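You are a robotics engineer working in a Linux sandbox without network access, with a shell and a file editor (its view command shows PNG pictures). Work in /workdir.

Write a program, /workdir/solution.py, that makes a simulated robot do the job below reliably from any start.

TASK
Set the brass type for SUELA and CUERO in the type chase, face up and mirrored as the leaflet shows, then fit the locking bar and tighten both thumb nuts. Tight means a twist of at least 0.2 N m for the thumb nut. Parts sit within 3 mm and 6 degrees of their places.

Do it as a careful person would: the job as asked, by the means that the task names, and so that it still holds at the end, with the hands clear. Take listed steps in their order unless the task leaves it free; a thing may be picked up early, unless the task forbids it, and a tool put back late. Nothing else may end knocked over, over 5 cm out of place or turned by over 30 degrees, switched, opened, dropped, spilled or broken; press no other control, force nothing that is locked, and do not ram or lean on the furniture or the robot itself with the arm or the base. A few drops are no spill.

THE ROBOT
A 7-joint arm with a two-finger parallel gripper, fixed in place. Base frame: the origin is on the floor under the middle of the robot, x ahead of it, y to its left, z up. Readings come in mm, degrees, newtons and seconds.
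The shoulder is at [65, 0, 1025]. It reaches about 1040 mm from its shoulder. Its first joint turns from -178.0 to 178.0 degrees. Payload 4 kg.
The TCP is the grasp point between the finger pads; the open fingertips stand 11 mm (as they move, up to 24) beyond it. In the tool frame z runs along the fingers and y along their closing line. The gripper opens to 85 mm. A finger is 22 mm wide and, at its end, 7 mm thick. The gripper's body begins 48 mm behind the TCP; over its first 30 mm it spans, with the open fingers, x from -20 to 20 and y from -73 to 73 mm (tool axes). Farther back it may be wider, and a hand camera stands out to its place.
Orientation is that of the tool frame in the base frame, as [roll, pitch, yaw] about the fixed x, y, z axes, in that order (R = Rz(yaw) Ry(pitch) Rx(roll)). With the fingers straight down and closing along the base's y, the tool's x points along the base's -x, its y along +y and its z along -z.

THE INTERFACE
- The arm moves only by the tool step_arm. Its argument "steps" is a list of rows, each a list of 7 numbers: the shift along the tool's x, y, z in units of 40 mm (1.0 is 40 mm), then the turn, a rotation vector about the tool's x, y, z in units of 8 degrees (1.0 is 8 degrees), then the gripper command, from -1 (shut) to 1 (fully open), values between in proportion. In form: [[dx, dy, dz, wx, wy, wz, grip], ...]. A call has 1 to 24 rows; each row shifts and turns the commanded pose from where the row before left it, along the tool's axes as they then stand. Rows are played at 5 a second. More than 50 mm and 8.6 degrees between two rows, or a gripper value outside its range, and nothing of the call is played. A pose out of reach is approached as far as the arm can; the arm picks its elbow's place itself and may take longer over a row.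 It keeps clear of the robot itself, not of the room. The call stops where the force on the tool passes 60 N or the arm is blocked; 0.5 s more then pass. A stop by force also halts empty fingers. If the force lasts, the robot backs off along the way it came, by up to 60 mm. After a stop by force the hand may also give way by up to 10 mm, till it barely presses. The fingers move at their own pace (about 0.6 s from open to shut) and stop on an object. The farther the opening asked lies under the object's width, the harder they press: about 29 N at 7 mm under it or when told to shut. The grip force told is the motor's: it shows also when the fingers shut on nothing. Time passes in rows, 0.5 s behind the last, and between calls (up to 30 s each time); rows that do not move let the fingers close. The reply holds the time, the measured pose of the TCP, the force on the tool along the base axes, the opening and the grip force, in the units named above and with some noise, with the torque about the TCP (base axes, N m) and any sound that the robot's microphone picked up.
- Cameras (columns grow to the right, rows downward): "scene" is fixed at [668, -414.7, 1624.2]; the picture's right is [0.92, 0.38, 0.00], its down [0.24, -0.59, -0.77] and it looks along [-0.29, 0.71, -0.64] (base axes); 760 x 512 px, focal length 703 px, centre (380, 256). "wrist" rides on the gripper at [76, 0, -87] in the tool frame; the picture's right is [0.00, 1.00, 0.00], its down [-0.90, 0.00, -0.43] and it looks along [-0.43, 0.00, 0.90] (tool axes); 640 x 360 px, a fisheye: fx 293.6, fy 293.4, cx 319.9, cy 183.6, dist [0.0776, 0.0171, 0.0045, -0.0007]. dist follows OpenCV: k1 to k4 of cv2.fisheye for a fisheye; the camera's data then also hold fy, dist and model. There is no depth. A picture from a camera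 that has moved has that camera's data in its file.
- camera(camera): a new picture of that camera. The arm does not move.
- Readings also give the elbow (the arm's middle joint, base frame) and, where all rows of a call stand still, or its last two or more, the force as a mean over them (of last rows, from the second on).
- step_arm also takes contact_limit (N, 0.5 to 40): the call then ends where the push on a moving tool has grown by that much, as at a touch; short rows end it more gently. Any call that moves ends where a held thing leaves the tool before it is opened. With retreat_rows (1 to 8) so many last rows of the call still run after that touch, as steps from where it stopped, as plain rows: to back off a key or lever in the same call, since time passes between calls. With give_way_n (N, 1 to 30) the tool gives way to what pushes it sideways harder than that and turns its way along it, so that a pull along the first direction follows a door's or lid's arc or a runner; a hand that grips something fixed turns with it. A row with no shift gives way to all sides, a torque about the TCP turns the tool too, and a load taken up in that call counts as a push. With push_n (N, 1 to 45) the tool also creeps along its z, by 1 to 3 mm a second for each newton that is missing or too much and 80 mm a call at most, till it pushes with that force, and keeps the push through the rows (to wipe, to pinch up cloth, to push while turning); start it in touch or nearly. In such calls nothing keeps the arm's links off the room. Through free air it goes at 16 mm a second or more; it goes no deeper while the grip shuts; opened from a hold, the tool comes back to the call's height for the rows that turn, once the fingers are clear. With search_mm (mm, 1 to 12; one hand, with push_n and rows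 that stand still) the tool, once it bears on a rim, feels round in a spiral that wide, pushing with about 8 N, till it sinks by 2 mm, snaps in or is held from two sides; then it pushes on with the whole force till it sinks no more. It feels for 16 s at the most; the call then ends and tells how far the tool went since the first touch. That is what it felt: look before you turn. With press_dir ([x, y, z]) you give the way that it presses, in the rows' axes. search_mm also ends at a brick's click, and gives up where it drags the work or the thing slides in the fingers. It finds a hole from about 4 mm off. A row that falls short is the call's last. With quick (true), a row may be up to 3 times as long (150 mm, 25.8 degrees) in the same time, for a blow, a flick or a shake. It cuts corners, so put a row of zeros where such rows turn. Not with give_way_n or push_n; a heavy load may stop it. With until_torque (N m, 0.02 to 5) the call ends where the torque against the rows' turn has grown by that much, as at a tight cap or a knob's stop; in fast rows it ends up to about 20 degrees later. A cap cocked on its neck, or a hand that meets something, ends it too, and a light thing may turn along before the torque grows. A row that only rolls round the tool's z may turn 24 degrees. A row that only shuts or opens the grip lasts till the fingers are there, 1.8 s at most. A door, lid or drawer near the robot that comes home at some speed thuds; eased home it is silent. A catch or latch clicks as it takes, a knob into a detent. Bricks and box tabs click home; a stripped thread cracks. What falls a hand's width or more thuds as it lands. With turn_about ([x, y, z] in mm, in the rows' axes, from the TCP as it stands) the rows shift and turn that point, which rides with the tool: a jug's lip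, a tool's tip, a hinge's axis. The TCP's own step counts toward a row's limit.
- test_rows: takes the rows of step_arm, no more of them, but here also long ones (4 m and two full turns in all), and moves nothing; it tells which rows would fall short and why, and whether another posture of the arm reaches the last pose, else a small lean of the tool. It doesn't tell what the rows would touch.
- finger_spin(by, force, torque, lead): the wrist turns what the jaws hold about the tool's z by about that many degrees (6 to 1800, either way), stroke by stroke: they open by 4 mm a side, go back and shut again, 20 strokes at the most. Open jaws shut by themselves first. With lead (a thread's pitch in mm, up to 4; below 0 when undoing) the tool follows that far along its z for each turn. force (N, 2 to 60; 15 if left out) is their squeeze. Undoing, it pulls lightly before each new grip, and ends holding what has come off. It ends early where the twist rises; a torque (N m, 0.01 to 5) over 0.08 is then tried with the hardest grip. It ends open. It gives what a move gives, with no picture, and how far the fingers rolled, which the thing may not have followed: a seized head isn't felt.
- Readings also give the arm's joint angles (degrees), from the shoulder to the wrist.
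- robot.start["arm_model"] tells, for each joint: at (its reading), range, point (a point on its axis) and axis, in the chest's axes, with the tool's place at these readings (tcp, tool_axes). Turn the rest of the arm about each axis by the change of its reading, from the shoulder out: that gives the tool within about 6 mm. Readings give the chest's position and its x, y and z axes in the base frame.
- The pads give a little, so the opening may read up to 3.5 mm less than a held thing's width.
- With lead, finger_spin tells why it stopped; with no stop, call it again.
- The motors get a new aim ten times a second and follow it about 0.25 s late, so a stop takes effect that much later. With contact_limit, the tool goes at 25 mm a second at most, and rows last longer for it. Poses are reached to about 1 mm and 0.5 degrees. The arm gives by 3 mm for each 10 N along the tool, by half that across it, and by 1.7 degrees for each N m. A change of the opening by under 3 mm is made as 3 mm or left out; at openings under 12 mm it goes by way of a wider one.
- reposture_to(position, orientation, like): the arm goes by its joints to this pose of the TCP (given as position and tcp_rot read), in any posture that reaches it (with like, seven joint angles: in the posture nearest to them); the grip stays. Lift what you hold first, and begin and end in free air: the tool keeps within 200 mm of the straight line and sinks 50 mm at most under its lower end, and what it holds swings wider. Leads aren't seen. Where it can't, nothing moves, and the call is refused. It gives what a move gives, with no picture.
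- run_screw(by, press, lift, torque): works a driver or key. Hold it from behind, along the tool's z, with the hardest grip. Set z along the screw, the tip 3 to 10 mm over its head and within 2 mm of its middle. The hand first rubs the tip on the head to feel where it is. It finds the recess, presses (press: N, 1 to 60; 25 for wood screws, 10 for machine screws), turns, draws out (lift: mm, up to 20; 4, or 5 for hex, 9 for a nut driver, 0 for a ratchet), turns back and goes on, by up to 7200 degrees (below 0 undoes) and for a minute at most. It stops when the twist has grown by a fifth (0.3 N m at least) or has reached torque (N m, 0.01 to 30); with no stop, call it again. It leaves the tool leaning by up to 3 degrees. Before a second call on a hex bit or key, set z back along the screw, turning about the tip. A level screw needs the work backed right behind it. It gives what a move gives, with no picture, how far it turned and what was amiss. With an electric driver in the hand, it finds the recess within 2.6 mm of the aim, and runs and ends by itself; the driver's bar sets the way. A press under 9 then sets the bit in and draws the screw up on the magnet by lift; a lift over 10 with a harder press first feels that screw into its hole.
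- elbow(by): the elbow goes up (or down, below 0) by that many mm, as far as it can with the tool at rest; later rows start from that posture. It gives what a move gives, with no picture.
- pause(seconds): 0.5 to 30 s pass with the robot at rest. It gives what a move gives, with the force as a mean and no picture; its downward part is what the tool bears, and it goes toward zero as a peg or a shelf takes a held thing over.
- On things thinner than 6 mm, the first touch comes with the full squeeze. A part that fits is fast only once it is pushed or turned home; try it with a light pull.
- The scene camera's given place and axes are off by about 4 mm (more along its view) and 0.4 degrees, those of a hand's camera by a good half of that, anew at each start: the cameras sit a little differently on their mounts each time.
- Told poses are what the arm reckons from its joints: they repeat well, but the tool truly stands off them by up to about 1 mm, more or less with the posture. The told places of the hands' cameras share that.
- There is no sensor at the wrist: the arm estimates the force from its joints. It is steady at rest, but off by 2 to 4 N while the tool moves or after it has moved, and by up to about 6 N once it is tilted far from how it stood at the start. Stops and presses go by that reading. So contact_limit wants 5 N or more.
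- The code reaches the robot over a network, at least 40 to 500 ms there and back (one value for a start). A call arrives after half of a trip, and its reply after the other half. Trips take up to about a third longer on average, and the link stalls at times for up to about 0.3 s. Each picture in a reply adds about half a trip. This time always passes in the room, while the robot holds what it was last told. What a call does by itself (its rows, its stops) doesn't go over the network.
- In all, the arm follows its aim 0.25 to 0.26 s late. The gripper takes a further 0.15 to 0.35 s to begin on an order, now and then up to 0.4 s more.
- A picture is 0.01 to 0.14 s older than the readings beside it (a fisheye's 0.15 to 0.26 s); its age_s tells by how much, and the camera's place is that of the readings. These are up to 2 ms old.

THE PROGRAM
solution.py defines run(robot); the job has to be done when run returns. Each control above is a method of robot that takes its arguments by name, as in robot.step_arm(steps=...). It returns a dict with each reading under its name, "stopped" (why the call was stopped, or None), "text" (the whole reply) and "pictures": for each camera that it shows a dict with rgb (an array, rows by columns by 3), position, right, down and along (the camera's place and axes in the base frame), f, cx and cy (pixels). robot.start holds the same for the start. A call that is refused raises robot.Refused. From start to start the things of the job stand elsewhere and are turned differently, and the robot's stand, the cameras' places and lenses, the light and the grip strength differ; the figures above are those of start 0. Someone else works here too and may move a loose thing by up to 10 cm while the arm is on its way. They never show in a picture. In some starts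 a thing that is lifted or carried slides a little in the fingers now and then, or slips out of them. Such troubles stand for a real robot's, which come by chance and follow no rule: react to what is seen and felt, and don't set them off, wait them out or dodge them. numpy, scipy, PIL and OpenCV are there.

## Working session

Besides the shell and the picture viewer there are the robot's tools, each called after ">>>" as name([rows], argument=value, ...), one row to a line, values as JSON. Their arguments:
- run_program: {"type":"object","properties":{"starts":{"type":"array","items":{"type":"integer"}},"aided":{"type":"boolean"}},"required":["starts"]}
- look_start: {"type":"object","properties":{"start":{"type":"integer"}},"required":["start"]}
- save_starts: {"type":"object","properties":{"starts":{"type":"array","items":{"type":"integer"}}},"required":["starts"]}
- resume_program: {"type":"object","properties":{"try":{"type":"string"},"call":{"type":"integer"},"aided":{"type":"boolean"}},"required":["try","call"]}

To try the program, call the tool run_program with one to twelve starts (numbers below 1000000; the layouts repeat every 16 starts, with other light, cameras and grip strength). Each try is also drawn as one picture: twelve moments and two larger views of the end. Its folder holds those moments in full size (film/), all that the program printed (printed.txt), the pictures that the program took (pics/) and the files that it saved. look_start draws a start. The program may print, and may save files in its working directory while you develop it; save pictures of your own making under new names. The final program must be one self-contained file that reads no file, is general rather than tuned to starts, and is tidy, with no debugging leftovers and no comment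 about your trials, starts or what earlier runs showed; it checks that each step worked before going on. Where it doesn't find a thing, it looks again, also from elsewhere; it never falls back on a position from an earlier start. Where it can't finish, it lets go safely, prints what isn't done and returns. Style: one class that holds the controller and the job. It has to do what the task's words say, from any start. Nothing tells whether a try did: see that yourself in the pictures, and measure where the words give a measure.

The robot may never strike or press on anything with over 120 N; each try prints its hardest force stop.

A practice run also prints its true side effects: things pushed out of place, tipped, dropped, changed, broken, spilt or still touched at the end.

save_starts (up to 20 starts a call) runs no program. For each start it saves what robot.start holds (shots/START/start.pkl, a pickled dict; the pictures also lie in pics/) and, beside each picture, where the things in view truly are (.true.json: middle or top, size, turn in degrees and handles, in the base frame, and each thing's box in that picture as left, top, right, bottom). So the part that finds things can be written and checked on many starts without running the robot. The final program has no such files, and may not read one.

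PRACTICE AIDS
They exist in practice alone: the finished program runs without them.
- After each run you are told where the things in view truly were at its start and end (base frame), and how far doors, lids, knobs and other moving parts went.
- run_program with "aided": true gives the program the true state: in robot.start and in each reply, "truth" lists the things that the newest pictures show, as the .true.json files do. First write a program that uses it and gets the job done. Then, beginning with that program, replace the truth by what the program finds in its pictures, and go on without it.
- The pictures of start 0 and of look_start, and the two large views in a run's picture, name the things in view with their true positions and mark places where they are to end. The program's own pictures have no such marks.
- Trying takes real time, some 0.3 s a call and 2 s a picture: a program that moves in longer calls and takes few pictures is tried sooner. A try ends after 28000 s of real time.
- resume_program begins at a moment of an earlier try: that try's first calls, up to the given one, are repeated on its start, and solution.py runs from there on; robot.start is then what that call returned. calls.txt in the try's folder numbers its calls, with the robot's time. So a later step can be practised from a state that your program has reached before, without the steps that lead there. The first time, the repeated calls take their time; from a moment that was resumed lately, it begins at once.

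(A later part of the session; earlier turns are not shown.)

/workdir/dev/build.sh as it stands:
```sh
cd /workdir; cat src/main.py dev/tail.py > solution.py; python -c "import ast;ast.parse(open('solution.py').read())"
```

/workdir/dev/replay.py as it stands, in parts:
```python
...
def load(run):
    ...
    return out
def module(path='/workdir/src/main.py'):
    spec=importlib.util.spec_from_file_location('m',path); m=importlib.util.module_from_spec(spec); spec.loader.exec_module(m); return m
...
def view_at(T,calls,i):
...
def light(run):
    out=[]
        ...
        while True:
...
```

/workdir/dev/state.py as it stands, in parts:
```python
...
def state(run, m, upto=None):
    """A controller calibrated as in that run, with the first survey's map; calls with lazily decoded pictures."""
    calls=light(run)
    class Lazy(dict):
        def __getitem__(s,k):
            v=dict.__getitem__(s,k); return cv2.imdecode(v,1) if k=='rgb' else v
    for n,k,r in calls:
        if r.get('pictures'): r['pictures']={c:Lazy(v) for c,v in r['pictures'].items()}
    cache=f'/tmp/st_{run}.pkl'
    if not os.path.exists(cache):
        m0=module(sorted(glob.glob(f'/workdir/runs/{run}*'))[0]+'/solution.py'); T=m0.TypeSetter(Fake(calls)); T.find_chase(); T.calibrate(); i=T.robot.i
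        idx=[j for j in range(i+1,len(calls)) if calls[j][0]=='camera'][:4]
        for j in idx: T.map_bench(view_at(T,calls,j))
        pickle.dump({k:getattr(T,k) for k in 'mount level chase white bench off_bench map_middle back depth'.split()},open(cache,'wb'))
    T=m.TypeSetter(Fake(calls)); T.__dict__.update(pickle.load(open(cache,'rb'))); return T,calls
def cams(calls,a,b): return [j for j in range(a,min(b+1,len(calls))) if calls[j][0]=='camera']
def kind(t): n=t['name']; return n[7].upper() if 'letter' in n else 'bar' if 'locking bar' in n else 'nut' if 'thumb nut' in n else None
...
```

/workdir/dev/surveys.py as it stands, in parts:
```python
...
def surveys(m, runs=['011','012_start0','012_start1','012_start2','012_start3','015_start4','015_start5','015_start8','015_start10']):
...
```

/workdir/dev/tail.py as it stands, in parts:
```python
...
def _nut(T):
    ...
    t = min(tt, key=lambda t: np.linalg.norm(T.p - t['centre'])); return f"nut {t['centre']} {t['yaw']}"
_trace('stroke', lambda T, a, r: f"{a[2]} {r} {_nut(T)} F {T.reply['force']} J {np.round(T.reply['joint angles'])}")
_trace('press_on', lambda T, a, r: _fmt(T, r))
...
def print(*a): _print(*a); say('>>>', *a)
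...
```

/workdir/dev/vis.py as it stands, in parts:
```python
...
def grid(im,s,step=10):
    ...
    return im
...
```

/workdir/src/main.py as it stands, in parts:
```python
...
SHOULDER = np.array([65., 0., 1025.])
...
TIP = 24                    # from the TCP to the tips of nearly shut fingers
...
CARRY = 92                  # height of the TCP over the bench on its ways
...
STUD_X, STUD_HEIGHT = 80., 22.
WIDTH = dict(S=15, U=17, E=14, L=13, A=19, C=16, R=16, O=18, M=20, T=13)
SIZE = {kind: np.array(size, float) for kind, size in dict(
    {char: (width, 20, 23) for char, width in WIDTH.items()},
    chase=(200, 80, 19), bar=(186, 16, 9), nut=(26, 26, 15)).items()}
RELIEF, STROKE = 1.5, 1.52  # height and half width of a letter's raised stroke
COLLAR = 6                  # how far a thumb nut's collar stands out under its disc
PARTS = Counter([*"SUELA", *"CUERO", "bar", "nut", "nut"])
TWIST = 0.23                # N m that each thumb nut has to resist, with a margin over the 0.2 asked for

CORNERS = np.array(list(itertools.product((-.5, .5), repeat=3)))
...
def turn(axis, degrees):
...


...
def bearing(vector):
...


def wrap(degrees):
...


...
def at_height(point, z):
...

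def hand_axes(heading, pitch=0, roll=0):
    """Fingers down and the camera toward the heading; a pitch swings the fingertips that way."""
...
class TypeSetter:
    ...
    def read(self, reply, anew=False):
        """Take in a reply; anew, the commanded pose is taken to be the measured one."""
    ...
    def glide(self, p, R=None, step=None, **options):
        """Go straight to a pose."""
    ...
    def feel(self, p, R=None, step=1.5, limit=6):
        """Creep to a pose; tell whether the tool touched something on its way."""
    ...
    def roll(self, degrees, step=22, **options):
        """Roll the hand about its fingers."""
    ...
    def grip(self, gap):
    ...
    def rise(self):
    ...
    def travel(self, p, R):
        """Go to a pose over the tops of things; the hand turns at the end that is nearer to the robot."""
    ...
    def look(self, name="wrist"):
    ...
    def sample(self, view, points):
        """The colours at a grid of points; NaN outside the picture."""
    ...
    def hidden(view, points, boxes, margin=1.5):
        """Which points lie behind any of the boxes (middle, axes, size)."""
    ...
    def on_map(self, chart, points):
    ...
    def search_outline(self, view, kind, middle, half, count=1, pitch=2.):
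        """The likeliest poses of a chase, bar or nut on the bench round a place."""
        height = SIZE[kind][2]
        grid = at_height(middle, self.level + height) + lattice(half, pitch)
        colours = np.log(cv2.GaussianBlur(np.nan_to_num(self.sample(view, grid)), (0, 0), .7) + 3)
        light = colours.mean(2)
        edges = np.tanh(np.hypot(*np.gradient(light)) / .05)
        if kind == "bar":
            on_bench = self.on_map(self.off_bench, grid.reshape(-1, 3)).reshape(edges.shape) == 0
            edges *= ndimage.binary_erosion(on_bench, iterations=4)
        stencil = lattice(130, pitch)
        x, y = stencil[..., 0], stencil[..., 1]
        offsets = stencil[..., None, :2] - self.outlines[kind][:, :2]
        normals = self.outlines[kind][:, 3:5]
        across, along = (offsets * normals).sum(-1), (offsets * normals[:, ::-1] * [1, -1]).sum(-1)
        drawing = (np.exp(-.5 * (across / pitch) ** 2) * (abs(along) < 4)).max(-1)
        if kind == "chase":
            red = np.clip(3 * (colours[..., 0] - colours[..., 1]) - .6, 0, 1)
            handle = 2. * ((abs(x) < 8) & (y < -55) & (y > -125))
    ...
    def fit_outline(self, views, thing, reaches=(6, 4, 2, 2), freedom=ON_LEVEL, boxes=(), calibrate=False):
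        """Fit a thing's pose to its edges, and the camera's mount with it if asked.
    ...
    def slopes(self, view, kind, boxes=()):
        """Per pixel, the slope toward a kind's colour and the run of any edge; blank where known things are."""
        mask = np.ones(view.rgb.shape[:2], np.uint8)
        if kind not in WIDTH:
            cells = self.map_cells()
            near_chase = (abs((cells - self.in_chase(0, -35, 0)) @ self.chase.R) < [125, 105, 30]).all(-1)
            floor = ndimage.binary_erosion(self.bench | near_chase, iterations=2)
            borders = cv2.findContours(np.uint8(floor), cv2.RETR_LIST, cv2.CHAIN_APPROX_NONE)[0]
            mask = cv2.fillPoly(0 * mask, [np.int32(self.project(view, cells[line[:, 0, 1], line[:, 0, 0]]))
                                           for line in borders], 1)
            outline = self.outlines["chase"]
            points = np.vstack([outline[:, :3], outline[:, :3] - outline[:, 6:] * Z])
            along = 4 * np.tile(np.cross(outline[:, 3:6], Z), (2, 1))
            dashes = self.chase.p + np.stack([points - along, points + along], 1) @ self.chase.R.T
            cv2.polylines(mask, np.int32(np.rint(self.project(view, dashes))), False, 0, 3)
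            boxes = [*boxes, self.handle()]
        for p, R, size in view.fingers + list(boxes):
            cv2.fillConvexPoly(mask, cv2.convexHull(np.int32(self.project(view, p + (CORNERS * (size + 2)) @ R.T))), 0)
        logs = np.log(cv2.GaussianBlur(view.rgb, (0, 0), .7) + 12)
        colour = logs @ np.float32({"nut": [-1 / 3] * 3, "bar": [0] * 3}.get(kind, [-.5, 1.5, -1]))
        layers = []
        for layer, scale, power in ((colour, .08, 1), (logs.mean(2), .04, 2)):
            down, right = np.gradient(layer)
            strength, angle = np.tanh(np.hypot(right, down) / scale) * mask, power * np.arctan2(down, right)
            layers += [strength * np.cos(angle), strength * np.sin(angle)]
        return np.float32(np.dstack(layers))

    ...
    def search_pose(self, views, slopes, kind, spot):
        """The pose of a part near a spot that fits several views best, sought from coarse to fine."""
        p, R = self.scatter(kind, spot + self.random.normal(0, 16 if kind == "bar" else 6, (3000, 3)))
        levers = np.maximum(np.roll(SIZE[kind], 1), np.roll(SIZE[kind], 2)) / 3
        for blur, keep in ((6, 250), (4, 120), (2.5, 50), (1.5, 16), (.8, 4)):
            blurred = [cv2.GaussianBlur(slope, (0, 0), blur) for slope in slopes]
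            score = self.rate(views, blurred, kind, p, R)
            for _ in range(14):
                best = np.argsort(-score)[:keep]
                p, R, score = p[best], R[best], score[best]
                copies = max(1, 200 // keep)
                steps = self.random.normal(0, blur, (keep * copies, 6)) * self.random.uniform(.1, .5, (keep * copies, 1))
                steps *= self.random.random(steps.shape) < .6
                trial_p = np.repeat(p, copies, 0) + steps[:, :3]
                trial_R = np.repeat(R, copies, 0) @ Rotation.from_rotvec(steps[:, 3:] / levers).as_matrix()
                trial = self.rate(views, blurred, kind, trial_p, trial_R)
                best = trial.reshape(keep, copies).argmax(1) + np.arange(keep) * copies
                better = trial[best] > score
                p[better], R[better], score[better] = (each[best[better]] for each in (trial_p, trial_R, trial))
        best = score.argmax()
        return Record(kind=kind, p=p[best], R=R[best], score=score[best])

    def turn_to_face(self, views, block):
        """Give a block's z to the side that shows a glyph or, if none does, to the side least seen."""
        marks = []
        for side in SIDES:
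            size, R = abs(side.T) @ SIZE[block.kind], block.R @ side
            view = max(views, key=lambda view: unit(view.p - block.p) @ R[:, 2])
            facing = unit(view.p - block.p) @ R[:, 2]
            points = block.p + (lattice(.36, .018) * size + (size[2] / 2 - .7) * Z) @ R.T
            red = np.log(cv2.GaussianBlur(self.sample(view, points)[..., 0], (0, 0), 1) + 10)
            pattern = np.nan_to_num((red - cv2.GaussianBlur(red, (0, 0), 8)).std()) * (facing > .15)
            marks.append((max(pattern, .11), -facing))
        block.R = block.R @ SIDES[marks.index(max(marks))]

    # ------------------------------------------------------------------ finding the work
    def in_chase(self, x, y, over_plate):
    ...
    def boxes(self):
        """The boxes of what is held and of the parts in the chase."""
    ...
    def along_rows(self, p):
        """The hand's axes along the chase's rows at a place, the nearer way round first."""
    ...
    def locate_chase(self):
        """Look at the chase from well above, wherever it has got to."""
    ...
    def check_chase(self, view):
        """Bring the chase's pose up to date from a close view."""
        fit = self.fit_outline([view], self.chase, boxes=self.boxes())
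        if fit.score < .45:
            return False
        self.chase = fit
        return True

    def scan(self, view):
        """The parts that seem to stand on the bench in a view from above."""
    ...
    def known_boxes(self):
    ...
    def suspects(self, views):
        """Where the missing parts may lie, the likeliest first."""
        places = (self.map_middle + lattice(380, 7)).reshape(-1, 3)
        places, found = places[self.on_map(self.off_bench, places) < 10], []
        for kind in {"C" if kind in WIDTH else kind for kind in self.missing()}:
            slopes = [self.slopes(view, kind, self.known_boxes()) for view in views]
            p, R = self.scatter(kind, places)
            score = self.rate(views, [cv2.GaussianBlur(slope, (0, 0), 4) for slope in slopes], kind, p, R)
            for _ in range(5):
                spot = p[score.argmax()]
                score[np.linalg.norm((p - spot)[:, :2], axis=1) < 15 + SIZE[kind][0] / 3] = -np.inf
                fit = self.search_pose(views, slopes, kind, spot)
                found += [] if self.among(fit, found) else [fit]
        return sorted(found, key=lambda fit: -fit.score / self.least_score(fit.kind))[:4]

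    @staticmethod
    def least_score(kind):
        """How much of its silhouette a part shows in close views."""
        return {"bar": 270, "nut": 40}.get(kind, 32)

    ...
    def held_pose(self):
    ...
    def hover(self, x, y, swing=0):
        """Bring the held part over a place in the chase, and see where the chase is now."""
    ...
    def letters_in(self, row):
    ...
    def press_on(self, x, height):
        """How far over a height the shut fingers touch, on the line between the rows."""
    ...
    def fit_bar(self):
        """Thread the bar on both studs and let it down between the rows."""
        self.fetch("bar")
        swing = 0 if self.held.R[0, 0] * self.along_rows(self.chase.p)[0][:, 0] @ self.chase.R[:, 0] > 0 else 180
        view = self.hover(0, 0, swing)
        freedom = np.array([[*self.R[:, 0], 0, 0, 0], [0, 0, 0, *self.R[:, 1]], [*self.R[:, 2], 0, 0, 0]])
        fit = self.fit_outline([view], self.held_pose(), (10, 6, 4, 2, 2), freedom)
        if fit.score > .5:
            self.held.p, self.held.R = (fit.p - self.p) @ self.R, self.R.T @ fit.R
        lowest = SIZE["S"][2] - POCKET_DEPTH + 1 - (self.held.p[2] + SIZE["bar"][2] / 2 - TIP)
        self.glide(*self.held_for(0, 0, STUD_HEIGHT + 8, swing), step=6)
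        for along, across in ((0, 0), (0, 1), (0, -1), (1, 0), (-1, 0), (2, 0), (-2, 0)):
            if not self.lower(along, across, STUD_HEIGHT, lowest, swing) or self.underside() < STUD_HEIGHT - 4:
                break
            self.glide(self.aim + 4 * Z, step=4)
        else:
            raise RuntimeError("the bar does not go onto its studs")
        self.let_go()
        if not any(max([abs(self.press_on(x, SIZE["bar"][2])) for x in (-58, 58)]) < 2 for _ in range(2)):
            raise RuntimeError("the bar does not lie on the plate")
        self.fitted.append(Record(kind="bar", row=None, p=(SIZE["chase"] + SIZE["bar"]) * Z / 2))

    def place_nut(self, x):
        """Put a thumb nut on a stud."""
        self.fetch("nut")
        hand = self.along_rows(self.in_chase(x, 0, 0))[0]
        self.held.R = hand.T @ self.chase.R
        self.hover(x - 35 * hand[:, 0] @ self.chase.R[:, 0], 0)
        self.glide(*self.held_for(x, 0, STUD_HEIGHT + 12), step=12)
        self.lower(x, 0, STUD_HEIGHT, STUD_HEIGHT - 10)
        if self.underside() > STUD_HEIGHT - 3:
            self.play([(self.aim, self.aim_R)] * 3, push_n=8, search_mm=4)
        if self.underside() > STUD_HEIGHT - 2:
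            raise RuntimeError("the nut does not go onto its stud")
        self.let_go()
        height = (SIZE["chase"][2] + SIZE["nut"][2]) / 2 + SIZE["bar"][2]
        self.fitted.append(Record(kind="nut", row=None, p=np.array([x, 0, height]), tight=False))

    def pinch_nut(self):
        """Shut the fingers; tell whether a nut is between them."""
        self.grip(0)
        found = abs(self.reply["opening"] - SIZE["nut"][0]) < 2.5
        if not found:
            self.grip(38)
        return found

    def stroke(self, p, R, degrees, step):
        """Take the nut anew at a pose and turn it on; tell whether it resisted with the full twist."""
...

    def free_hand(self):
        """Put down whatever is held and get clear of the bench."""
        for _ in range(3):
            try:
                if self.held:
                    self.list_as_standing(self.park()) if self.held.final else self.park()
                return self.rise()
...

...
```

```bash
cd /workdir; sed -i "s/{k:getattr(T,k) for k in 'mount level chase white bench off_bench map_middle back depth'.split()}/{k:getattr(T,k,150) for k in 'mount level chase white bench off_bench map_middle back depth'.split()}/" dev/state.py
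cat > dev/exams.py <<'E'
import sys; sys.path.insert(0,'/workdir/dev')
from state import *
import re
def collect(runs):
    m=module(); out=[]
    for run in runs:
        T,c=state(run,m); L=open(f'/workdir/runs/{run}/log.txt').read().split('\n')
        for l in L:
            if ' examine ' not in l: continue
            n=int(l.split()[0]); js=cams(c,0,n)[-4:]
            spot=np.mean([c[j-1][2]['position'] for j in js],0); spot[2]=T.level+10
            if sum(np.linalg.norm(spot-o['spot'])<6 and o['run']==run and (o['said']=='None')==(l.split()[3]=='None') for o in out)>=2: continue
            tr={}
            for j in cams(c,0,n)[-8:]:
                for t in c[j][2].get('truth',[]):
                    if kind(t): tr[(t['name'],tuple(np.round(np.array(t['centre'])/3)))]=t
            out.append(dict(run=run,n=n,said=l.split()[3][:4],spot=spot,truth=list(tr.values()),idx=js))
        del c
    pickle.dump(out,open('/tmp/exams.pkl','wb')); print(len(out))
if __name__=='__main__': collect(sys.argv[1:])
E
python dev/exams.py 020_start2 020_start5 021_start12 021_start13 021_start8 025_start1 025_start12
cat > /tmp/a.py <<'E'
import sys; sys.path.insert(0,'dev')
from state import *
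m=module(); R_=m.Record; last=None
def body(T,views,fit):
    pts=fit.p+(np.array(list(m.itertools.product((-.3,0,.3),repeat=3)))*m.SIZE[fit.kind])@fit.R.T
    out=[]
    for v in views:
        col=np.log((T.sample(v,pts[None])[0]+6)/(T.white['wrist']+6))
        ok=~T.hidden(v,pts,v.fingers)&np.isfinite(col[:,0])
        out.append(np.mean(col[ok]@[-.5,1.5,-1]) if ok.any() else np.nan)
    return np.array(out)
for d in pickle.load(open('/tmp/exams.pkl','rb')):
    if d['run']!=last: c=None; T,c=state(d['run'],m); last=d['run']
    if d['said'][:3] in('nut','bar'): continue
    views=[view_at(T,c,j) for j in d['idx']]
    T.loose=[]; target=None
    for t in d['truth']:
        k=kind(t); p=np.array(t['centre'],float); q=(p-T.chase.p)@T.chase.R
        isset=t['tilt']<3 and abs(p[2]-764)<1.1 and abs(abs(q[1])-19)<1.5
        if np.linalg.norm((p-d['spot'])[:2])<16 and not isset and k in m.WIDTH: target=t; continue
        if t['tilt']<3: T.loose.append(R_(kind=k,p=p,R=m.turn(m.Z,t['yaw'])))
    sl=[T.slopes(v,'C',T.known_boxes()) for v in views]
    fit=T.search_pose(views,sl,'C',d['spot'])
    print(d['run'],d['n'],d['said'],'TRUE %.1f t%d'%(np.linalg.norm(fit.p-target['centre']),target['tilt']) if target else 'false','s%.0f'%fit.score,body(T,views,fit),((fit.p-T.chase.p)@T.chase.R).round(0),flush=True)
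E
python /tmp/a.py
```

```text
100
020_start2 113 C[37 TRUE 1.1 t90 s89 [0.49 0.41 0.27 0.48] [ 111. -180.   -0.]
020_start2 146 U[44 TRUE 0.8 t0 s80 [0.23 0.32 0.28 0.25] [ 164. -139.    2.]
020_start5 170 None false s28 [0.17 0.21 0.17 0.18] [ 415. -107.   -6.]
020_start5 185 L[16 TRUE 1.7 t90 s82 [0.52 0.51 0.49 0.4 ] [-239.  -36.   -4.]
020_start5 216 L[13 TRUE 1.3 t90 s81 [0.46 0.44 0.51 0.51] [-181. -130.   -4.]
020_start5 251 L[51 TRUE 1.8 t0 s58 [0.19 0.38 0.3  0.36] [200.  27.   2.]
020_start5 507 None false s9 [ 0. -0. -0. -0.] [-70.  56.  -2.]
020_start5 522 None false s17 [-0.02  0.    0.01 -0.01] [  -1. -112.   -5.]
020_start5 537 None false s10 [-0.01 -0.01 -0.01 -0.01] [  3. -55.  15.]
020_start5 552 None false s11 [-0. -0. -0. -0.] [-12. -58.   4.]
020_start5 567 None false s8 [ 0.  0. -0.  0.] [-100.  162.   -5.]
020_start5 631 None false s9 [0.   0.05 0.16 0.  ] [  7. -45.  31.]
020_start5 646 None false s8 [-0.01 -0.01  0.   -0.01] [  -0. -117.   18.]
020_start5 661 None false s8 [ 0.  0. -0. -0.] [-71.  56.   1.]
020_start5 676 None false s11 [-0.  0.  0.  0.] [-17.  56.  -2.]
020_start5 722 None false s17 [0.2  0.2  0.22 0.18] [-444. -323.  -18.]
020_start5 739 None false s8 [-0. -0.  0.  0.] [-74.  56.  -1.]
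020_start5 769 None false s17 [-0.02  0.01  0.01 -0.01] [  -2. -112.   -4.]
020_start5 784 None false s8 [0.01 0.   0.   0.  ] [-67. 161.  -7.]
020_start5 878 None false s8 [ 0.  0. -0.  0.] [-78.  56.  -1.]
020_start5 893 None false s8 [-0. -0.  0. -0.] [-67.  56.  -2.]
020_start5 951 None false s19 [-0.01 -0.    0.01 -0.01] [  -1. -112.   -6.]
020_start5 966 None false s12 [ 0.   -0.01 -0.01 -0.  ] [-10. -59.   3.]
020_start5 981 None false s7 [ 0.   -0.    0.01  0.01] [-109.  156.   14.]
020_start5 1043 None false s9 [-0.  0.  0.  0.] [-64.  56.  -2.]
020_start5 1105 None false s8 [-0.02 -0.    0.   -0.01] [-26.  68.  17.]
020_start5 1146 None false s8 [0.01 0.   0.   0.  ] [-63. 160. -13.]
020_start5 1302 None false s13 [0.04 0.04 0.04 0.04] [220. 179.   0.]
020_start5 1345 None false s13 [0.03 0.03 0.03 0.03] [168. 191.   8.]
020_start5 1364 None false s15 [ 0.01 -0.01 -0.01  0.  ] [  -1. -115.   -5.]
020_start5 1381 None false s11 [-0.01 -0.   -0.   -0.  ] [ 16. -57.  -2.]
020_start5 1505 None false s7 [-0. -0.  0.  0.] [-76.  56.  -1.]
020_start5 1565 None false s20 [0.18 0.18 0.21 0.2 ] [-309. -165.  -10.]
020_start5 1599 None false s11 [-0.    0.    0.01  0.  ] [  6. -85.  38.]
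020_start5 1629 None false s7 [0.   0.   0.01 0.01] [-66. 169.  -4.]
020_start5 1721 None false s19 [-0.01 -0.    0.01 -0.01] [  -1. -112.   -6.]
020_start5 1736 None false s4 [0.   0.   0.   0.01] [214. 150.  26.]
021_start12 94 L[46 TRUE 1.4 t90 s78 [0.43 0.45 0.45 0.47] [169. -60.  -0.]
021_start12 125 S[21 TRUE 2.1 t0 s70 [0.34 0.4  0.31 0.34] [-229.  -27.    1.]
021_start13 91 L[47 TRUE 2.0 t90 s75 [0.52 0.48 0.51 0.47] [64.  3. 19.]
021_start13 135 L[46 TRUE 0.9 t90 s76 [0.46 0.44 0.42 0.48] [53. -1. 19.]
021_start13 174 L[46 TRUE 1.0 t90 s75 [0.42 0.48 0.47 0.44] [53.  1. 19.]
021_start13 205 L[29 TRUE 0.6 t90 s79 [0.47 0.47 0.38 0.52] [ -90. -104.    1.]
021_start13 256 None TRUE 12.0 t0 s23 [ 0.4 -0.  -0.  -0. ] [-222. -125.   -8.]
021_start13 275 None TRUE 37.5 t0 s4 [-0.    0.    0.25 -0.01] [-214. -138.   34.]
021_start13 292 None false s18 [0.24 0.19 0.17 0.19] [-310.  -87.   -9.]
021_start13 307 None false s21 [0.19 0.18 0.23 0.19] [-309.   86.   -8.]
021_start13 365 S[14 false s10 [0.22 0.23 0.31 0.28] [-222. -178.  -14.]
021_start13 565 U[52 TRUE 1.2 t0 s77 [0.25 0.28 0.26 0.22] [ 20. 116.   2.]
021_start13 885 None false s10 [-0.04 -0.05 -0.03 -0.04] [-87.  -1.   8.]
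021_start8 103 None false s15 [-0.07 -0.07 -0.07 -0.07] [-28. -17.  -1.]
021_start8 118 None false s23 [-0.04 -0.03  0.   -0.03] [  -1. -114.   -5.]
021_start8 133 None false s13 [-0.06 -0.07 -0.07 -0.07] [-84.  30.  -1.]
021_start8 148 None false s15 [-0.03 -0.03 -0.02 -0.02] [-45.  50.  17.]
021_start8 480 L[55 TRUE 1.2 t90 s85 [0.39 0.48 0.46 0.41] [251. -57.  -0.]
021_start8 511 R[63 TRUE 1.2 t0 s69 [0.26 0.33 0.3  0.26] [246.  23.   2.]
021_start8 526 None false s12 [-0.03 -0.03 -0.03 -0.04] [-13. -52.  14.]
021_start8 541 None false s19 [0.16 0.21 0.19 0.14] [423.  64.  -6.]
021_start8 556 None false s8 [ 0.06 -0.03 -0.02 -0.02] [396.  -5.  36.]
021_start8 571 None false s8 [0.21 0.28 0.27 0.24] [ 243. -105.   -7.]
021_start8 635 None false s10 [-0.03 -0.03  0.01 -0.03] [ 16. -50.   4.]
021_start8 650 None false s23 [-0.01 -0.03 -0.04 -0.02] [  -1. -114.   -5.]
025_start1 165 L[39 TRUE 1.6 t59 s56 [0.32 0.49 0.5  0.42] [-22.  21.  17.]
025_start1 196 L[16 TRUE 3.9 t0 s59 [0.36 0.29 0.24 0.32] [-205. -121.    0.]
025_start12 243 None TRUE 1.3 t89 s32 [0.54 0.5  0.47 0.52] [36.  1. 28.]
025_start12 258 None false s22 [0.17 0.17 0.23 0.19] [-310.  -98.   -9.]
025_start12 273 None false s16 [0.21 0.2  0.21 0.18] [-306.  -67.   -3.]
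025_start12 288 None false s16 [0.03 0.01 0.23 0.2 ] [-294.   -4.   12.]
025_start12 352 None false s6 [-0.   -0.01  0.    0.  ] [-240.   42.   39.]
025_start12 369 None TRUE 1.1 t89 s32 [0.53 0.49 0.47 0.52] [35.  0. 28.]
025_start12 384 None false s27 [0.17 0.2  0.18 0.15] [ 413. -111.   -6.]
025_start12 399 None false s21 [0.07 0.06 0.06 0.07] [348. -53.  -5.]
025_start12 414 None false s15 [0.06 0.07 0.07 0.06] [360. -19.  -5.]
025_start12 470 None false s17 [0.18 0.24 0.21 0.2 ] [-307.  -70.   -4.]
025_start12 485 None false s12 [ 0.21  0.21 -0.    0.  ] [-291.  -22.   34.]
025_start12 500 None false s13 [-0.01 -0.01 -0.02 -0.02] [-20. -53.  -9.]
025_start12 581 None false s26 [0.18 0.15 0.17 0.2 ] [ 414. -111.   -6.]
025_start12 596 None false s22 [0.07 0.07 0.07 0.07] [351. -55.  -9.]
025_start12 611 L[73 false s4 [-0.   -0.    0.    0.01] [410.  33.  34.]
025_start12 669 None false s13 [-0.01 -0.    0.24  0.2 ] [-288.    9.   26.]
025_start12 699 None false s22 [0.18 0.2  0.22 0.18] [-310. -165.   -9.]
025_start12 801 None false s15 [0.06 0.07 0.06 0.06] [360. -20.  -7.]
025_start12 818 None false s7 [-0.01 -0.01 -0.   -0.  ] [32. 62. 24.]
025_start12 874 None false s13 [0.02 0.   0.23 0.2 ] [-294.    3.   17.]
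025_start12 889 None false s19 [0.21 0.19 0.17 0.21] [-308.  -76.   -7.]
025_start12 904 None false s14 [0.01 0.   0.23 0.2 ] [-293.   -5.   15.]
025_start12 1015 None false s14 [-0.02 -0.01 -0.01 -0.01] [-21. -53.  -8.]
025_start12 1071 None false s23 [0.17 0.18 0.23 0.19] [-310.  -97.   -9.]
025_start12 1086 None false s13 [ 0.23  0.2  -0.   -0.  ] [-288.   -7.   26.]
025_start12 1101 None false s11 [-0.   -0.    0.05  0.22] [-280.  -48.   33.]
025_start12 1167 None TRUE 1.6 t0 s79 [0.29 0.28 0.35 0.3 ] [-239. -132.    1.]
025_start12 1227 None false s11 [-0.    0.01 -0.   -0.01] [  68. -225.   -8.]
025_start12 1268 C[41 TRUE 0.9 t89 s32 [0.53 0.48 0.48 0.52] [35.  0. 28.]
025_start12 1299 C[50 TRUE 1.1 t90 s94 [0.5  0.48 0.46 0.47] [175. -18.  -0.]
025_start12 1328 U[56 TRUE 0.8 t0 s81 [0.25 0.34 0.28 0.29] [235.  14.   2.]
```

```bash
cd /workdir; cat > /tmp/a.py <<'E'
import sys; sys.path.insert(0,'dev')
from state import *
for run,a,b in (('025_start3',386,570),('025_start1',584,670),('025_start12',1530,1620)):
    c=light(run); print(run)
    for i in range(a,b):
        n,k,r=c[i]
        if 'until_torque' in k:
            p=c[i-1][2]; print(f"[{len(k['steps'])} {p['opening']} {p['wrist_torque'][2]:+.2f}>{r['wrist_torque'][2]:+.2f}>{c[i+1][2]['wrist_torque'][2]:+.2f} F{np.hypot(*r['force'][:2]):.0f} {'T'+r['stopped'][15] if r['stopped'] else '-'}]",end=' ')
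    print(); fr=[r['wrist_torque'] for n,k,r in c[20:380] if 'wrist_torque' in r]; print('sd',np.std(fr,0),'diff sd',np.std(np.diff(fr,axis=0),0))
E
python /tmp/a.py
```

```text
025_start3
[8 25.5 -0.03>+0.12>+0.13 F4 -] [8 25.5 -0.02>+0.05>-0.01 F0 T4] [6 25.5 +0.03>-0.09>-0.09 F1 -] [6 26.1 +0.28>+0.04>+0.02 F1 -] [6 25.2 -0.04>+0.03>-0.01 F2 -] [8 25.5 +0.08>-0.03>+0.08 F2 -] [8 25.2 -0.10>-0.07>-0.04 F1 T3] [6 25.5 +0.09>+0.21>+0.19 F2 -] [6 25.2 +0.03>+0.21>+0.09 F2 -] [6 26.1 +0.01>+0.14>+0.09 F2 -] [8 25.5 +0.27>-0.05>-0.02 F4 -] [8 26.1 -0.08>+0.17>-0.09 F3 -] [8 25.5 +0.03>-0.01>-0.07 F3 -] [8 25.5 +0.05>-0.15>+0.15 F3 -] [8 26.1 +0.01>-0.02>+0.17 F4 -] [8 25.5 +0.13>+0.07>+0.11 F1 -] [8 25.5 -0.18>+0.14>+0.01 F1 T2] [6 25.5 -0.21>+0.12>+0.14 F0 T4] [6 26.1 -0.13>+0.04>+0.03 F1 -] [6 25.5 -0.01>+0.05>+0.04 F2 -] [8 25.2 +0.03>+0.01>-0.12 F3 -] [8 25.5 +0.18>+0.01>-0.08 F3 -] [8 26.1 -0.15>+0.04>+0.04 F2 T3] [6 25.5 -0.17>-0.06>-0.03 F1 T4] [6 26.1 +0.01>+0.05>+0.06 F1 -] [6 25.5 +0.13>-0.17>-0.17 F1 -] [8 25.5 -0.11>+0.14>+0.16 F1 T6] [6 26.1 -0.05>+0.09>+0.08 F1 -] [6 25.5 +0.01>+0.07>-0.02 F2 -] [6 25.5 +0.16>+0.00>+0.16 F2 -] [8 26.1 +0.11>+0.30>-0.02 F4 -] [8 26.1 -0.01>+0.03>-0.14 F2 T2] [6 26.1 -0.12>-0.17>-0.01 F1 T4] [6 26.1 +0.04>-0.17>-0.04 F2 T2] [6 26.1 -0.04>+0.10>+0.05 F1 -] 
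sd [0.15 0.15 0.12] diff sd [0.19 0.19 0.15]
025_start1
[8 25.7 +0.01>+0.09>+0.04 F3 -] [8 25.7 -0.08>+0.03>-0.07 F4 -] [8 26.1 +0.01>+0.05>+0.04 F3 -] [8 25.7 +0.03>+0.06>+0.05 F4 -] [8 25.4 +0.05>+0.09>+0.04 F5 -] [8 26.1 -0.09>+0.04>-0.01 F5 -] [8 26.1 +0.02>+0.00>+0.08 F6 -] [8 25.4 +0.14>+0.05>+0.02 F4 -] [8 25.7 +0.06>+0.07>+0.07 F6 -] [8 26.1 -0.01>+0.12>+0.02 F4 -] [8 25.4 +0.10>+0.01>-0.01 F6 -] [8 25.7 +0.10>+0.06>+0.08 F3 -] [8 26.1 -0.01>-0.07>+0.04 F1 T6] [6 26.1 +0.07>+0.02>+0.09 F2 T3] [6 26.1 +0.12>+0.12>-0.02 F2 -] [6 26.1 +0.15>-0.26>+0.00 F2 T2] 
sd [0.11 0.11 0.08] diff sd [0.13 0.13 0.08]
025_start12
[8 25.2 +0.01>+0.03>+0.02 F1 -] [8 25.5 -0.01>+0.06>+0.10 F3 -] [8 26.1 +0.00>-0.09>-0.13 F4 -] [8 25.2 -0.03>-0.08>+0.02 F1 -] [8 26.1 -0.03>-0.01>+0.00 F0 -] [8 25.5 -0.15>+0.09>+0.10 F1 T3] [6 25.2 -0.04>-0.06>-0.10 F0 -] [6 25.5 +0.01>-0.01>+0.06 F0 -] [6 26.1 -0.06>-0.07>-0.09 F4 -] [8 25.2 +0.01>+0.02>-0.05 F2 -] [8 26.1 +0.03>-0.05>+0.04 F2 -] [8 26.1 +0.05>-0.09>-0.04 F2 -] [8 25.2 -0.08>-0.12>-0.06 F1 -] [8 26.1 +0.08>+0.12>+0.05 F2 -] [8 25.5 +0.02>-0.01>-0.01 F2 -] [8 25.5 -0.02>-0.09>-0.10 F1 -] [8 26.1 -0.07>-0.09>+0.04 F1 T6] 
sd [0.11 0.12 0.08] diff sd [0.12 0.12 0.08]
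```

```bash
cd /workdir; cp src/main.py dev/main_v025.py; python - <<'E'
s=open('src/main.py').read()
def rep(a,b):
    global s
    assert s.count(a)==1,(s.count(a),a); s=s.replace(a,b)
rep('''TWIST = 0.23                # N m that each thumb nut has to resist, with a margin over the 0.2 asked for
''','''THREAD = 1.                 # how far a thumb nut sinks in a turn
TWIST, MOST_TWIST = .22, .4  # N m that a thumb nut has to resist, and at which the hand stops driving it
''')
rep('''        colours = np.log(cv2.GaussianBlur(np.nan_to_num(self.sample(view, grid)), (0, 0), .7) + 3)
        light = colours.mean(2)
        edges = np.tanh(np.hypot(*np.gradient(light)) / .05)
        if kind == "bar":
            on_bench = self.on_map(self.off_bench, grid.reshape(-1, 3)).reshape(edges.shape) == 0
            edges *= ndimage.binary_erosion(on_bench, iterations=4)
''','''        colours = self.sample(view, grid)
        useful = np.isfinite(colours[..., 0])
        if kind == "bar":
            useful &= self.on_map(self.off_bench, grid.reshape(-1, 3)).reshape(useful.shape) == 0
        colours = np.log(cv2.GaussianBlur(np.nan_to_num(colours), (0, 0), .7) + 3)
        light = colours.mean(2)
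        edges = np.tanh(np.hypot(*np.gradient(light)) / .05) * ndimage.binary_erosion(useful, iterations=4)
''')
rep('''        colour = logs @ np.float32({"nut": [-1 / 3] * 3, "bar": [0] * 3}.get(kind, [-.5, 1.5, -1]))
''','''        colour = logs @ np.float32({"nut": [-1 / 3] * 3, "bar": [0] * 3}.get(kind, BRASS))
''')
rep('''COLLAR = 6 ''','''BRASS = (-.5, 1.5, -1)      # weights of log red, green and blue that set brass off from steel, wood and bench
COLLAR = 6 ''')
rep('''        best = score.argmax()
        return Record(kind=kind, p=p[best], R=R[best], score=score[best])
''','''        best = score.argmax()
        fit = Record(kind=kind, p=p[best], R=R[best], score=score[best])
        if kind in WIDTH:
            fit.score *= self.brassiness(views, fit)
        return fit

    def brassiness(self, views, block):
        """How brass-coloured a block's body is in most of the views that show it; about 1 for type."""
        points, shades = block.p + (np.vstack([.6 * CORNERS, .3 * CORNERS]) * SIZE[block.kind]) @ block.R.T, []
        for view in views:
            colours = self.sample(view, points[None])[0]
            seen = np.isfinite(colours[:, 0]) & ~self.hidden(view, points, view.fingers)
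            if seen.any():
                shades.append(np.mean(np.log((colours[seen] + 6) / (self.white[view.name] + 6)) @ BRASS))
        return np.median(shades or 0) / .35
''')
rep('''        fit = self.fit_outline([view], self.chase, boxes=self.boxes())
        if fit.score < .45:
''','''        still, moved = (self.fit_outline([view], self.chase, reaches, boxes=self.boxes())
                        for reaches in ((2, 2), (6, 4, 2, 2)))
        fit = moved if moved.score > still.score + .05 else still
        if fit.score < .45:
''')
rep('''        return sorted(found, key=lambda fit: -fit.score / self.least_score(fit.kind))[:4]
''','''        found = [fit for fit in found if fit.score > self.least_score(fit.kind) / 5]
        return sorted(found, key=lambda fit: -fit.score / self.least_score(fit.kind))[:4]
''')
rep('''{"bar": 270, "nut": 40}.get(kind, 32)''','''{"bar": 270, "nut": 40}.get(kind, 28)''')
rep('''        swing = 0 if self.held.R[0, 0] * self.along_rows(self.chase.p)[0][:, 0] @ self.chase.R[:, 0] > 0 else 180
        view = self.hover(0, 0, swing)
        freedom = np.array([[*self.R[:, 0], 0, 0, 0], [0, 0, 0, *self.R[:, 1]], [*self.R[:, 2], 0, 0, 0]])
        fit = self.fit_outline([view], self.held_pose(), (10, 6, 4, 2, 2), freedom)
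        if fit.score > .5:
            self.held.p, self.held.R = (fit.p - self.p) @ self.R, self.R.T @ fit.R
''','''        way = self.along_rows(self.chase.p)[0][:, 0] @ self.chase.R[:, 0]
        swing = 0 if self.held.R[0, 0] * way > 0 else 180
        view = self.hover(20 * way, 0, swing)
        slides = np.c_[self.R.T[[0, 2]], np.zeros((2, 3))]
        fit = self.fit_outline([view], self.held_pose(), (10, 6, 4, 2, 2), slides)
        if fit.score > .4:
            self.held.p = (fit.p - self.p) @ self.R
''')
a=s.index('    def pinch_nut(self):'); b=s.index('    def free_hand(self):')
s=s[:a]+'''    def stroke(self, p, R, degrees, step, twist):
        """Take the nut anew at a pose and turn it on; tell whether it resisted with a twist, and how far the hand went."""
        self.grip(38)
        self.roll(min(0, wrap(bearing(self.aim_R[:, 0]) - bearing(R[:, 0]) + 90) - 90))
        self.glide(p, R)
        self.grip(0)
        if abs(self.reply["opening"] - SIZE["nut"][0]) > 2.5:
            self.grip(38)
            raise RuntimeError("the fingers missed the nut")
        resisted = self.roll(degrees, step, until_torque=twist)
        return resisted, wrap(bearing(R[:, 0]) - bearing(self.R[:, 0]))

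    def screw_down(self, x, gap):
        """Turn a nut down by a gap and on till the hand stalls or slips; tell whether it then resists the twist."""
        p = self.in_chase(x, 0, SIZE["bar"][2] + COLLAR + .5 + TIP)
        self.grip(38)
        self.travel(p + 22 * Z, hand_axes(bearing(p - SHOULDER)))
        self.roll(-85)
        R = hand_axes(bearing(p - SHOULDER) + 85)
        if self.feel(p, R, step=3, limit=12) and self.p[2] > p[2] + 4:
            raise RuntimeError("the fingers met something on their way round the nut")
        left, stalls = 360 * (gap / THREAD + .8), 0
        while left > 0 and stalls < 3:
            _, turned = self.stroke(p, R, 170, 22, MOST_TWIST)
            left, stalls = left - turned, stalls + 1 if turned < 60 else 0
        # The arm's sense of twist is rough, so it is asked several times, each over more than a facet of the rim.
        proven = sum(self.stroke(p, R, 38, 3, TWIST)[0] for _ in range(5)) >= 3
        self.grip(38)
        return proven

    def tighten(self, nut):
        """Screw a nut down till it resists the twist asked for and is felt to sit on the bar."""
        x, proven = nut.p[0], False
        nut.tries += 1
        R = self.along_rows(self.in_chase(x, 0, 0))[0]
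        self.rise()
        self.grip(38)
        self.travel(at_height(self.in_chase(x, 0, 0), self.level + CARRY) - 35 * R[:, 0], R)
        if not self.check_chase(self.look()):
            self.locate_chase()
        for rounds_left in (3, 2, 1, 0):
            gap = self.press_on(x, SIZE["bar"][2] + SIZE["nut"][2])
            if not -1.3 < gap < 10:
                self.fitted = [part for part in self.fitted if part is not nut]
                raise RuntimeError("the nut is not on its stud")
            nut.tight = proven and gap < .8
            if nut.tight:
                return
            proven = rounds_left and self.screw_down(x, gap)
        raise RuntimeError("the nut does not get tight")

    def steps_left(self):
        """What is still to do, in its order: a name, a method and its arguments for each step."""
        steps = [(f"{char} of {row.word}", self.set_letter, row)
                 for row in ROWS for char in row.word[len(self.letters_in(row)):]]
        if all(part.kind != "bar" for part in self.fitted):
            steps.append(("the locking bar", self.fit_bar))
        nuts = sorted((part for part in self.fitted if part.kind == "nut"), key=lambda nut: nut.tries)
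        steps += [("a thumb nut", self.place_nut, x) for x in (STUD_X, -STUD_X) if all(nut.p[0] != x for nut in nuts)]
        return steps + [("tightening a thumb nut", self.tighten, nut) for nut in nuts if not nut.tight]

'''+s[b:]
rep("p=np.array([x, 0, height]), tight=False))","p=np.array([x, 0, height]), tight=False, tries=0))")
open('src/main.py','w').write(s)
t=open('dev/tail.py').read()
t=t.replace("f\"{a[2]} {r} {_nut(T)} F","f\"{a[2]} {r[0]} {r[1]:.0f} {_nut(T)} F")
open('dev/tail.py','w').write(t)
E
cat dev/surveys.py; grep -n "self.roll\|def roll" src/main.py
```

```text
import sys,re; sys.path.insert(0,'/workdir/dev')
from drops import *
def surveys(m, runs=['011','012_start0','012_start1','012_start2','012_start3','015_start4','015_start5','015_start8','015_start10']):
    for run in runs:
        cache=f'/tmp/sv_{run}.pkl'
        if not os.path.exists(cache):
            d=glob.glob(f'/workdir/runs/{run}*')[0]; calls=load(d)
            lines=open(d+('/log.txt' if run>'015' else '/printed.txt')).read().split('\n')
            for n,k,r in calls:
                if 'position' in r: p=np.array(r['position']); R=m.Rotation.from_euler('xyz',r['tcp_rot'],degrees=True).as_matrix()
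                if 'wrist' in (r.get('pictures') or {}): r['pictures']['wrist']['position']=p+R@[75.7,0,-87]
            T=m.TypeSetter(Fake(calls)); T.find_chase(); T.calibrate(); out=[]
            for l in lines:
                if ' survey ' in l:
                    i=int(l.split()[0]); idx=[j for j in range(i+1) if calls[j][0]=='camera'][-4:]
                    vs=[view_at(T,calls,j) for j in idx]; tr=[]
                    for j in idx: tr+=[t for t in calls[j][2]['truth'] if not any(np.linalg.norm(np.subtract(t['centre'],u['centre']))<3 for u in tr)]
                    for v in vs: T.map_bench(v); v.rgb=np.uint8(v.rgb)
                    if vs[0].p[2]>1030 and len(out)<2: out.append((vs,tr))
            pickle.dump((calls[:1],{k:getattr(T,k) for k in 'mount level chase white bench off_bench map_middle back'.split()},out),open(cache,'wb'))
        calls,state,out=pickle.load(open(cache,'rb'))
        for k,(vs,tr) in enumerate(out):
            T=m.TypeSetter(Fake(calls)); T.__dict__.update(state)
            for v in vs: v.rgb=np.float32(v.rgb)
            for t in tr: n=t['name']; t['kind']=n[7].upper() if 'letter' in n else 'bar' if 'locking bar' in n else 'nut' if 'thumb nut' in n else None; t['centre']=np.array(t['centre'])
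            yield f'{run}.{k}',T,vs,tr
179:    def roll(self, degrees, step=22, **options):
1290:        self.roll(min(0, wrap(bearing(self.aim_R[:, 0]) - bearing(R[:, 0]) + 90) - 90))
1296:        resisted = self.roll(degrees, step, until_torque=twist)
1304:        self.roll(-85)
```

```bash
cd /workdir; cat > /tmp/a.py <<'E'
import sys,time; sys.path.insert(0,'dev')
from surveys import *
m=module()
for name,T,vs,tr in surveys(m):
    t0=time.time(); found=[f for v in vs for f in T.scan(v)]
    miss=[t['kind'] for t in tr if t['kind'] and t['tilt']<5 and t['centre'][2]<756 and not any(f.kind==t['kind'] and np.linalg.norm(f.p-t['centre'])<8 for f in found)]
    extra=[(f.kind,round(f.score,2)) for f in found if not any(f.kind==t['kind'] and np.linalg.norm(f.p-t['centre'])<8 for t in tr)]
    print(name,'miss',miss,'extra',extra,'bar',[round(f.score,2) for f in found if f.kind=='bar'],'%.0fs'%(time.time()-t0),flush=True)
E
timeout 560 python /tmp/a.py
```

```text
011.0 miss [] extra [('bar', np.float64(0.66))] bar [np.float64(0.76), np.float64(0.66)] 13s
011.1 miss [] extra [] bar [] 12s
012_start0.0 miss [] extra [] bar [np.float64(0.77), np.float64(0.68)] 14s
012_start1.0 miss [] extra [] bar [np.float64(0.76), np.float64(0.81), np.float64(0.7)] 15s
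012_start2.0 miss [] extra [] bar [np.float64(0.75)] 15s
012_start2.1 miss [] extra [] bar [np.float64(0.69)] 14s
012_start3.0 miss [] extra [] bar [np.float64(0.79), np.float64(0.74)] 14s
012_start3.1 miss [] extra [] bar [np.float64(0.79), np.float64(0.74)] 13s
015_start4.0 miss [] extra [] bar [np.float64(0.79)] 14s
015_start5.0 miss [] extra [] bar [np.float64(0.79), np.float64(0.75), np.float64(0.72)] 16s
015_start5.1 miss [] extra [] bar [np.float64(0.79), np.float64(0.75), np.float64(0.76)] 19s
015_start8.0 miss ['E', 'bar'] extra [('L', np.float64(0.91)), ('C', np.float64(0.87))] bar [] 18s
015_start10.0 miss ['L'] extra [] bar [np.float64(0.8), np.float64(0.73)] 20s
015_start10.1 miss ['L'] extra [] bar [np.float64(0.81), np.float64(0.7), np.float64(0.71)] 19s
```

```bash
cd /workdir; sh dev/build.sh
```

```text
(no output)
```

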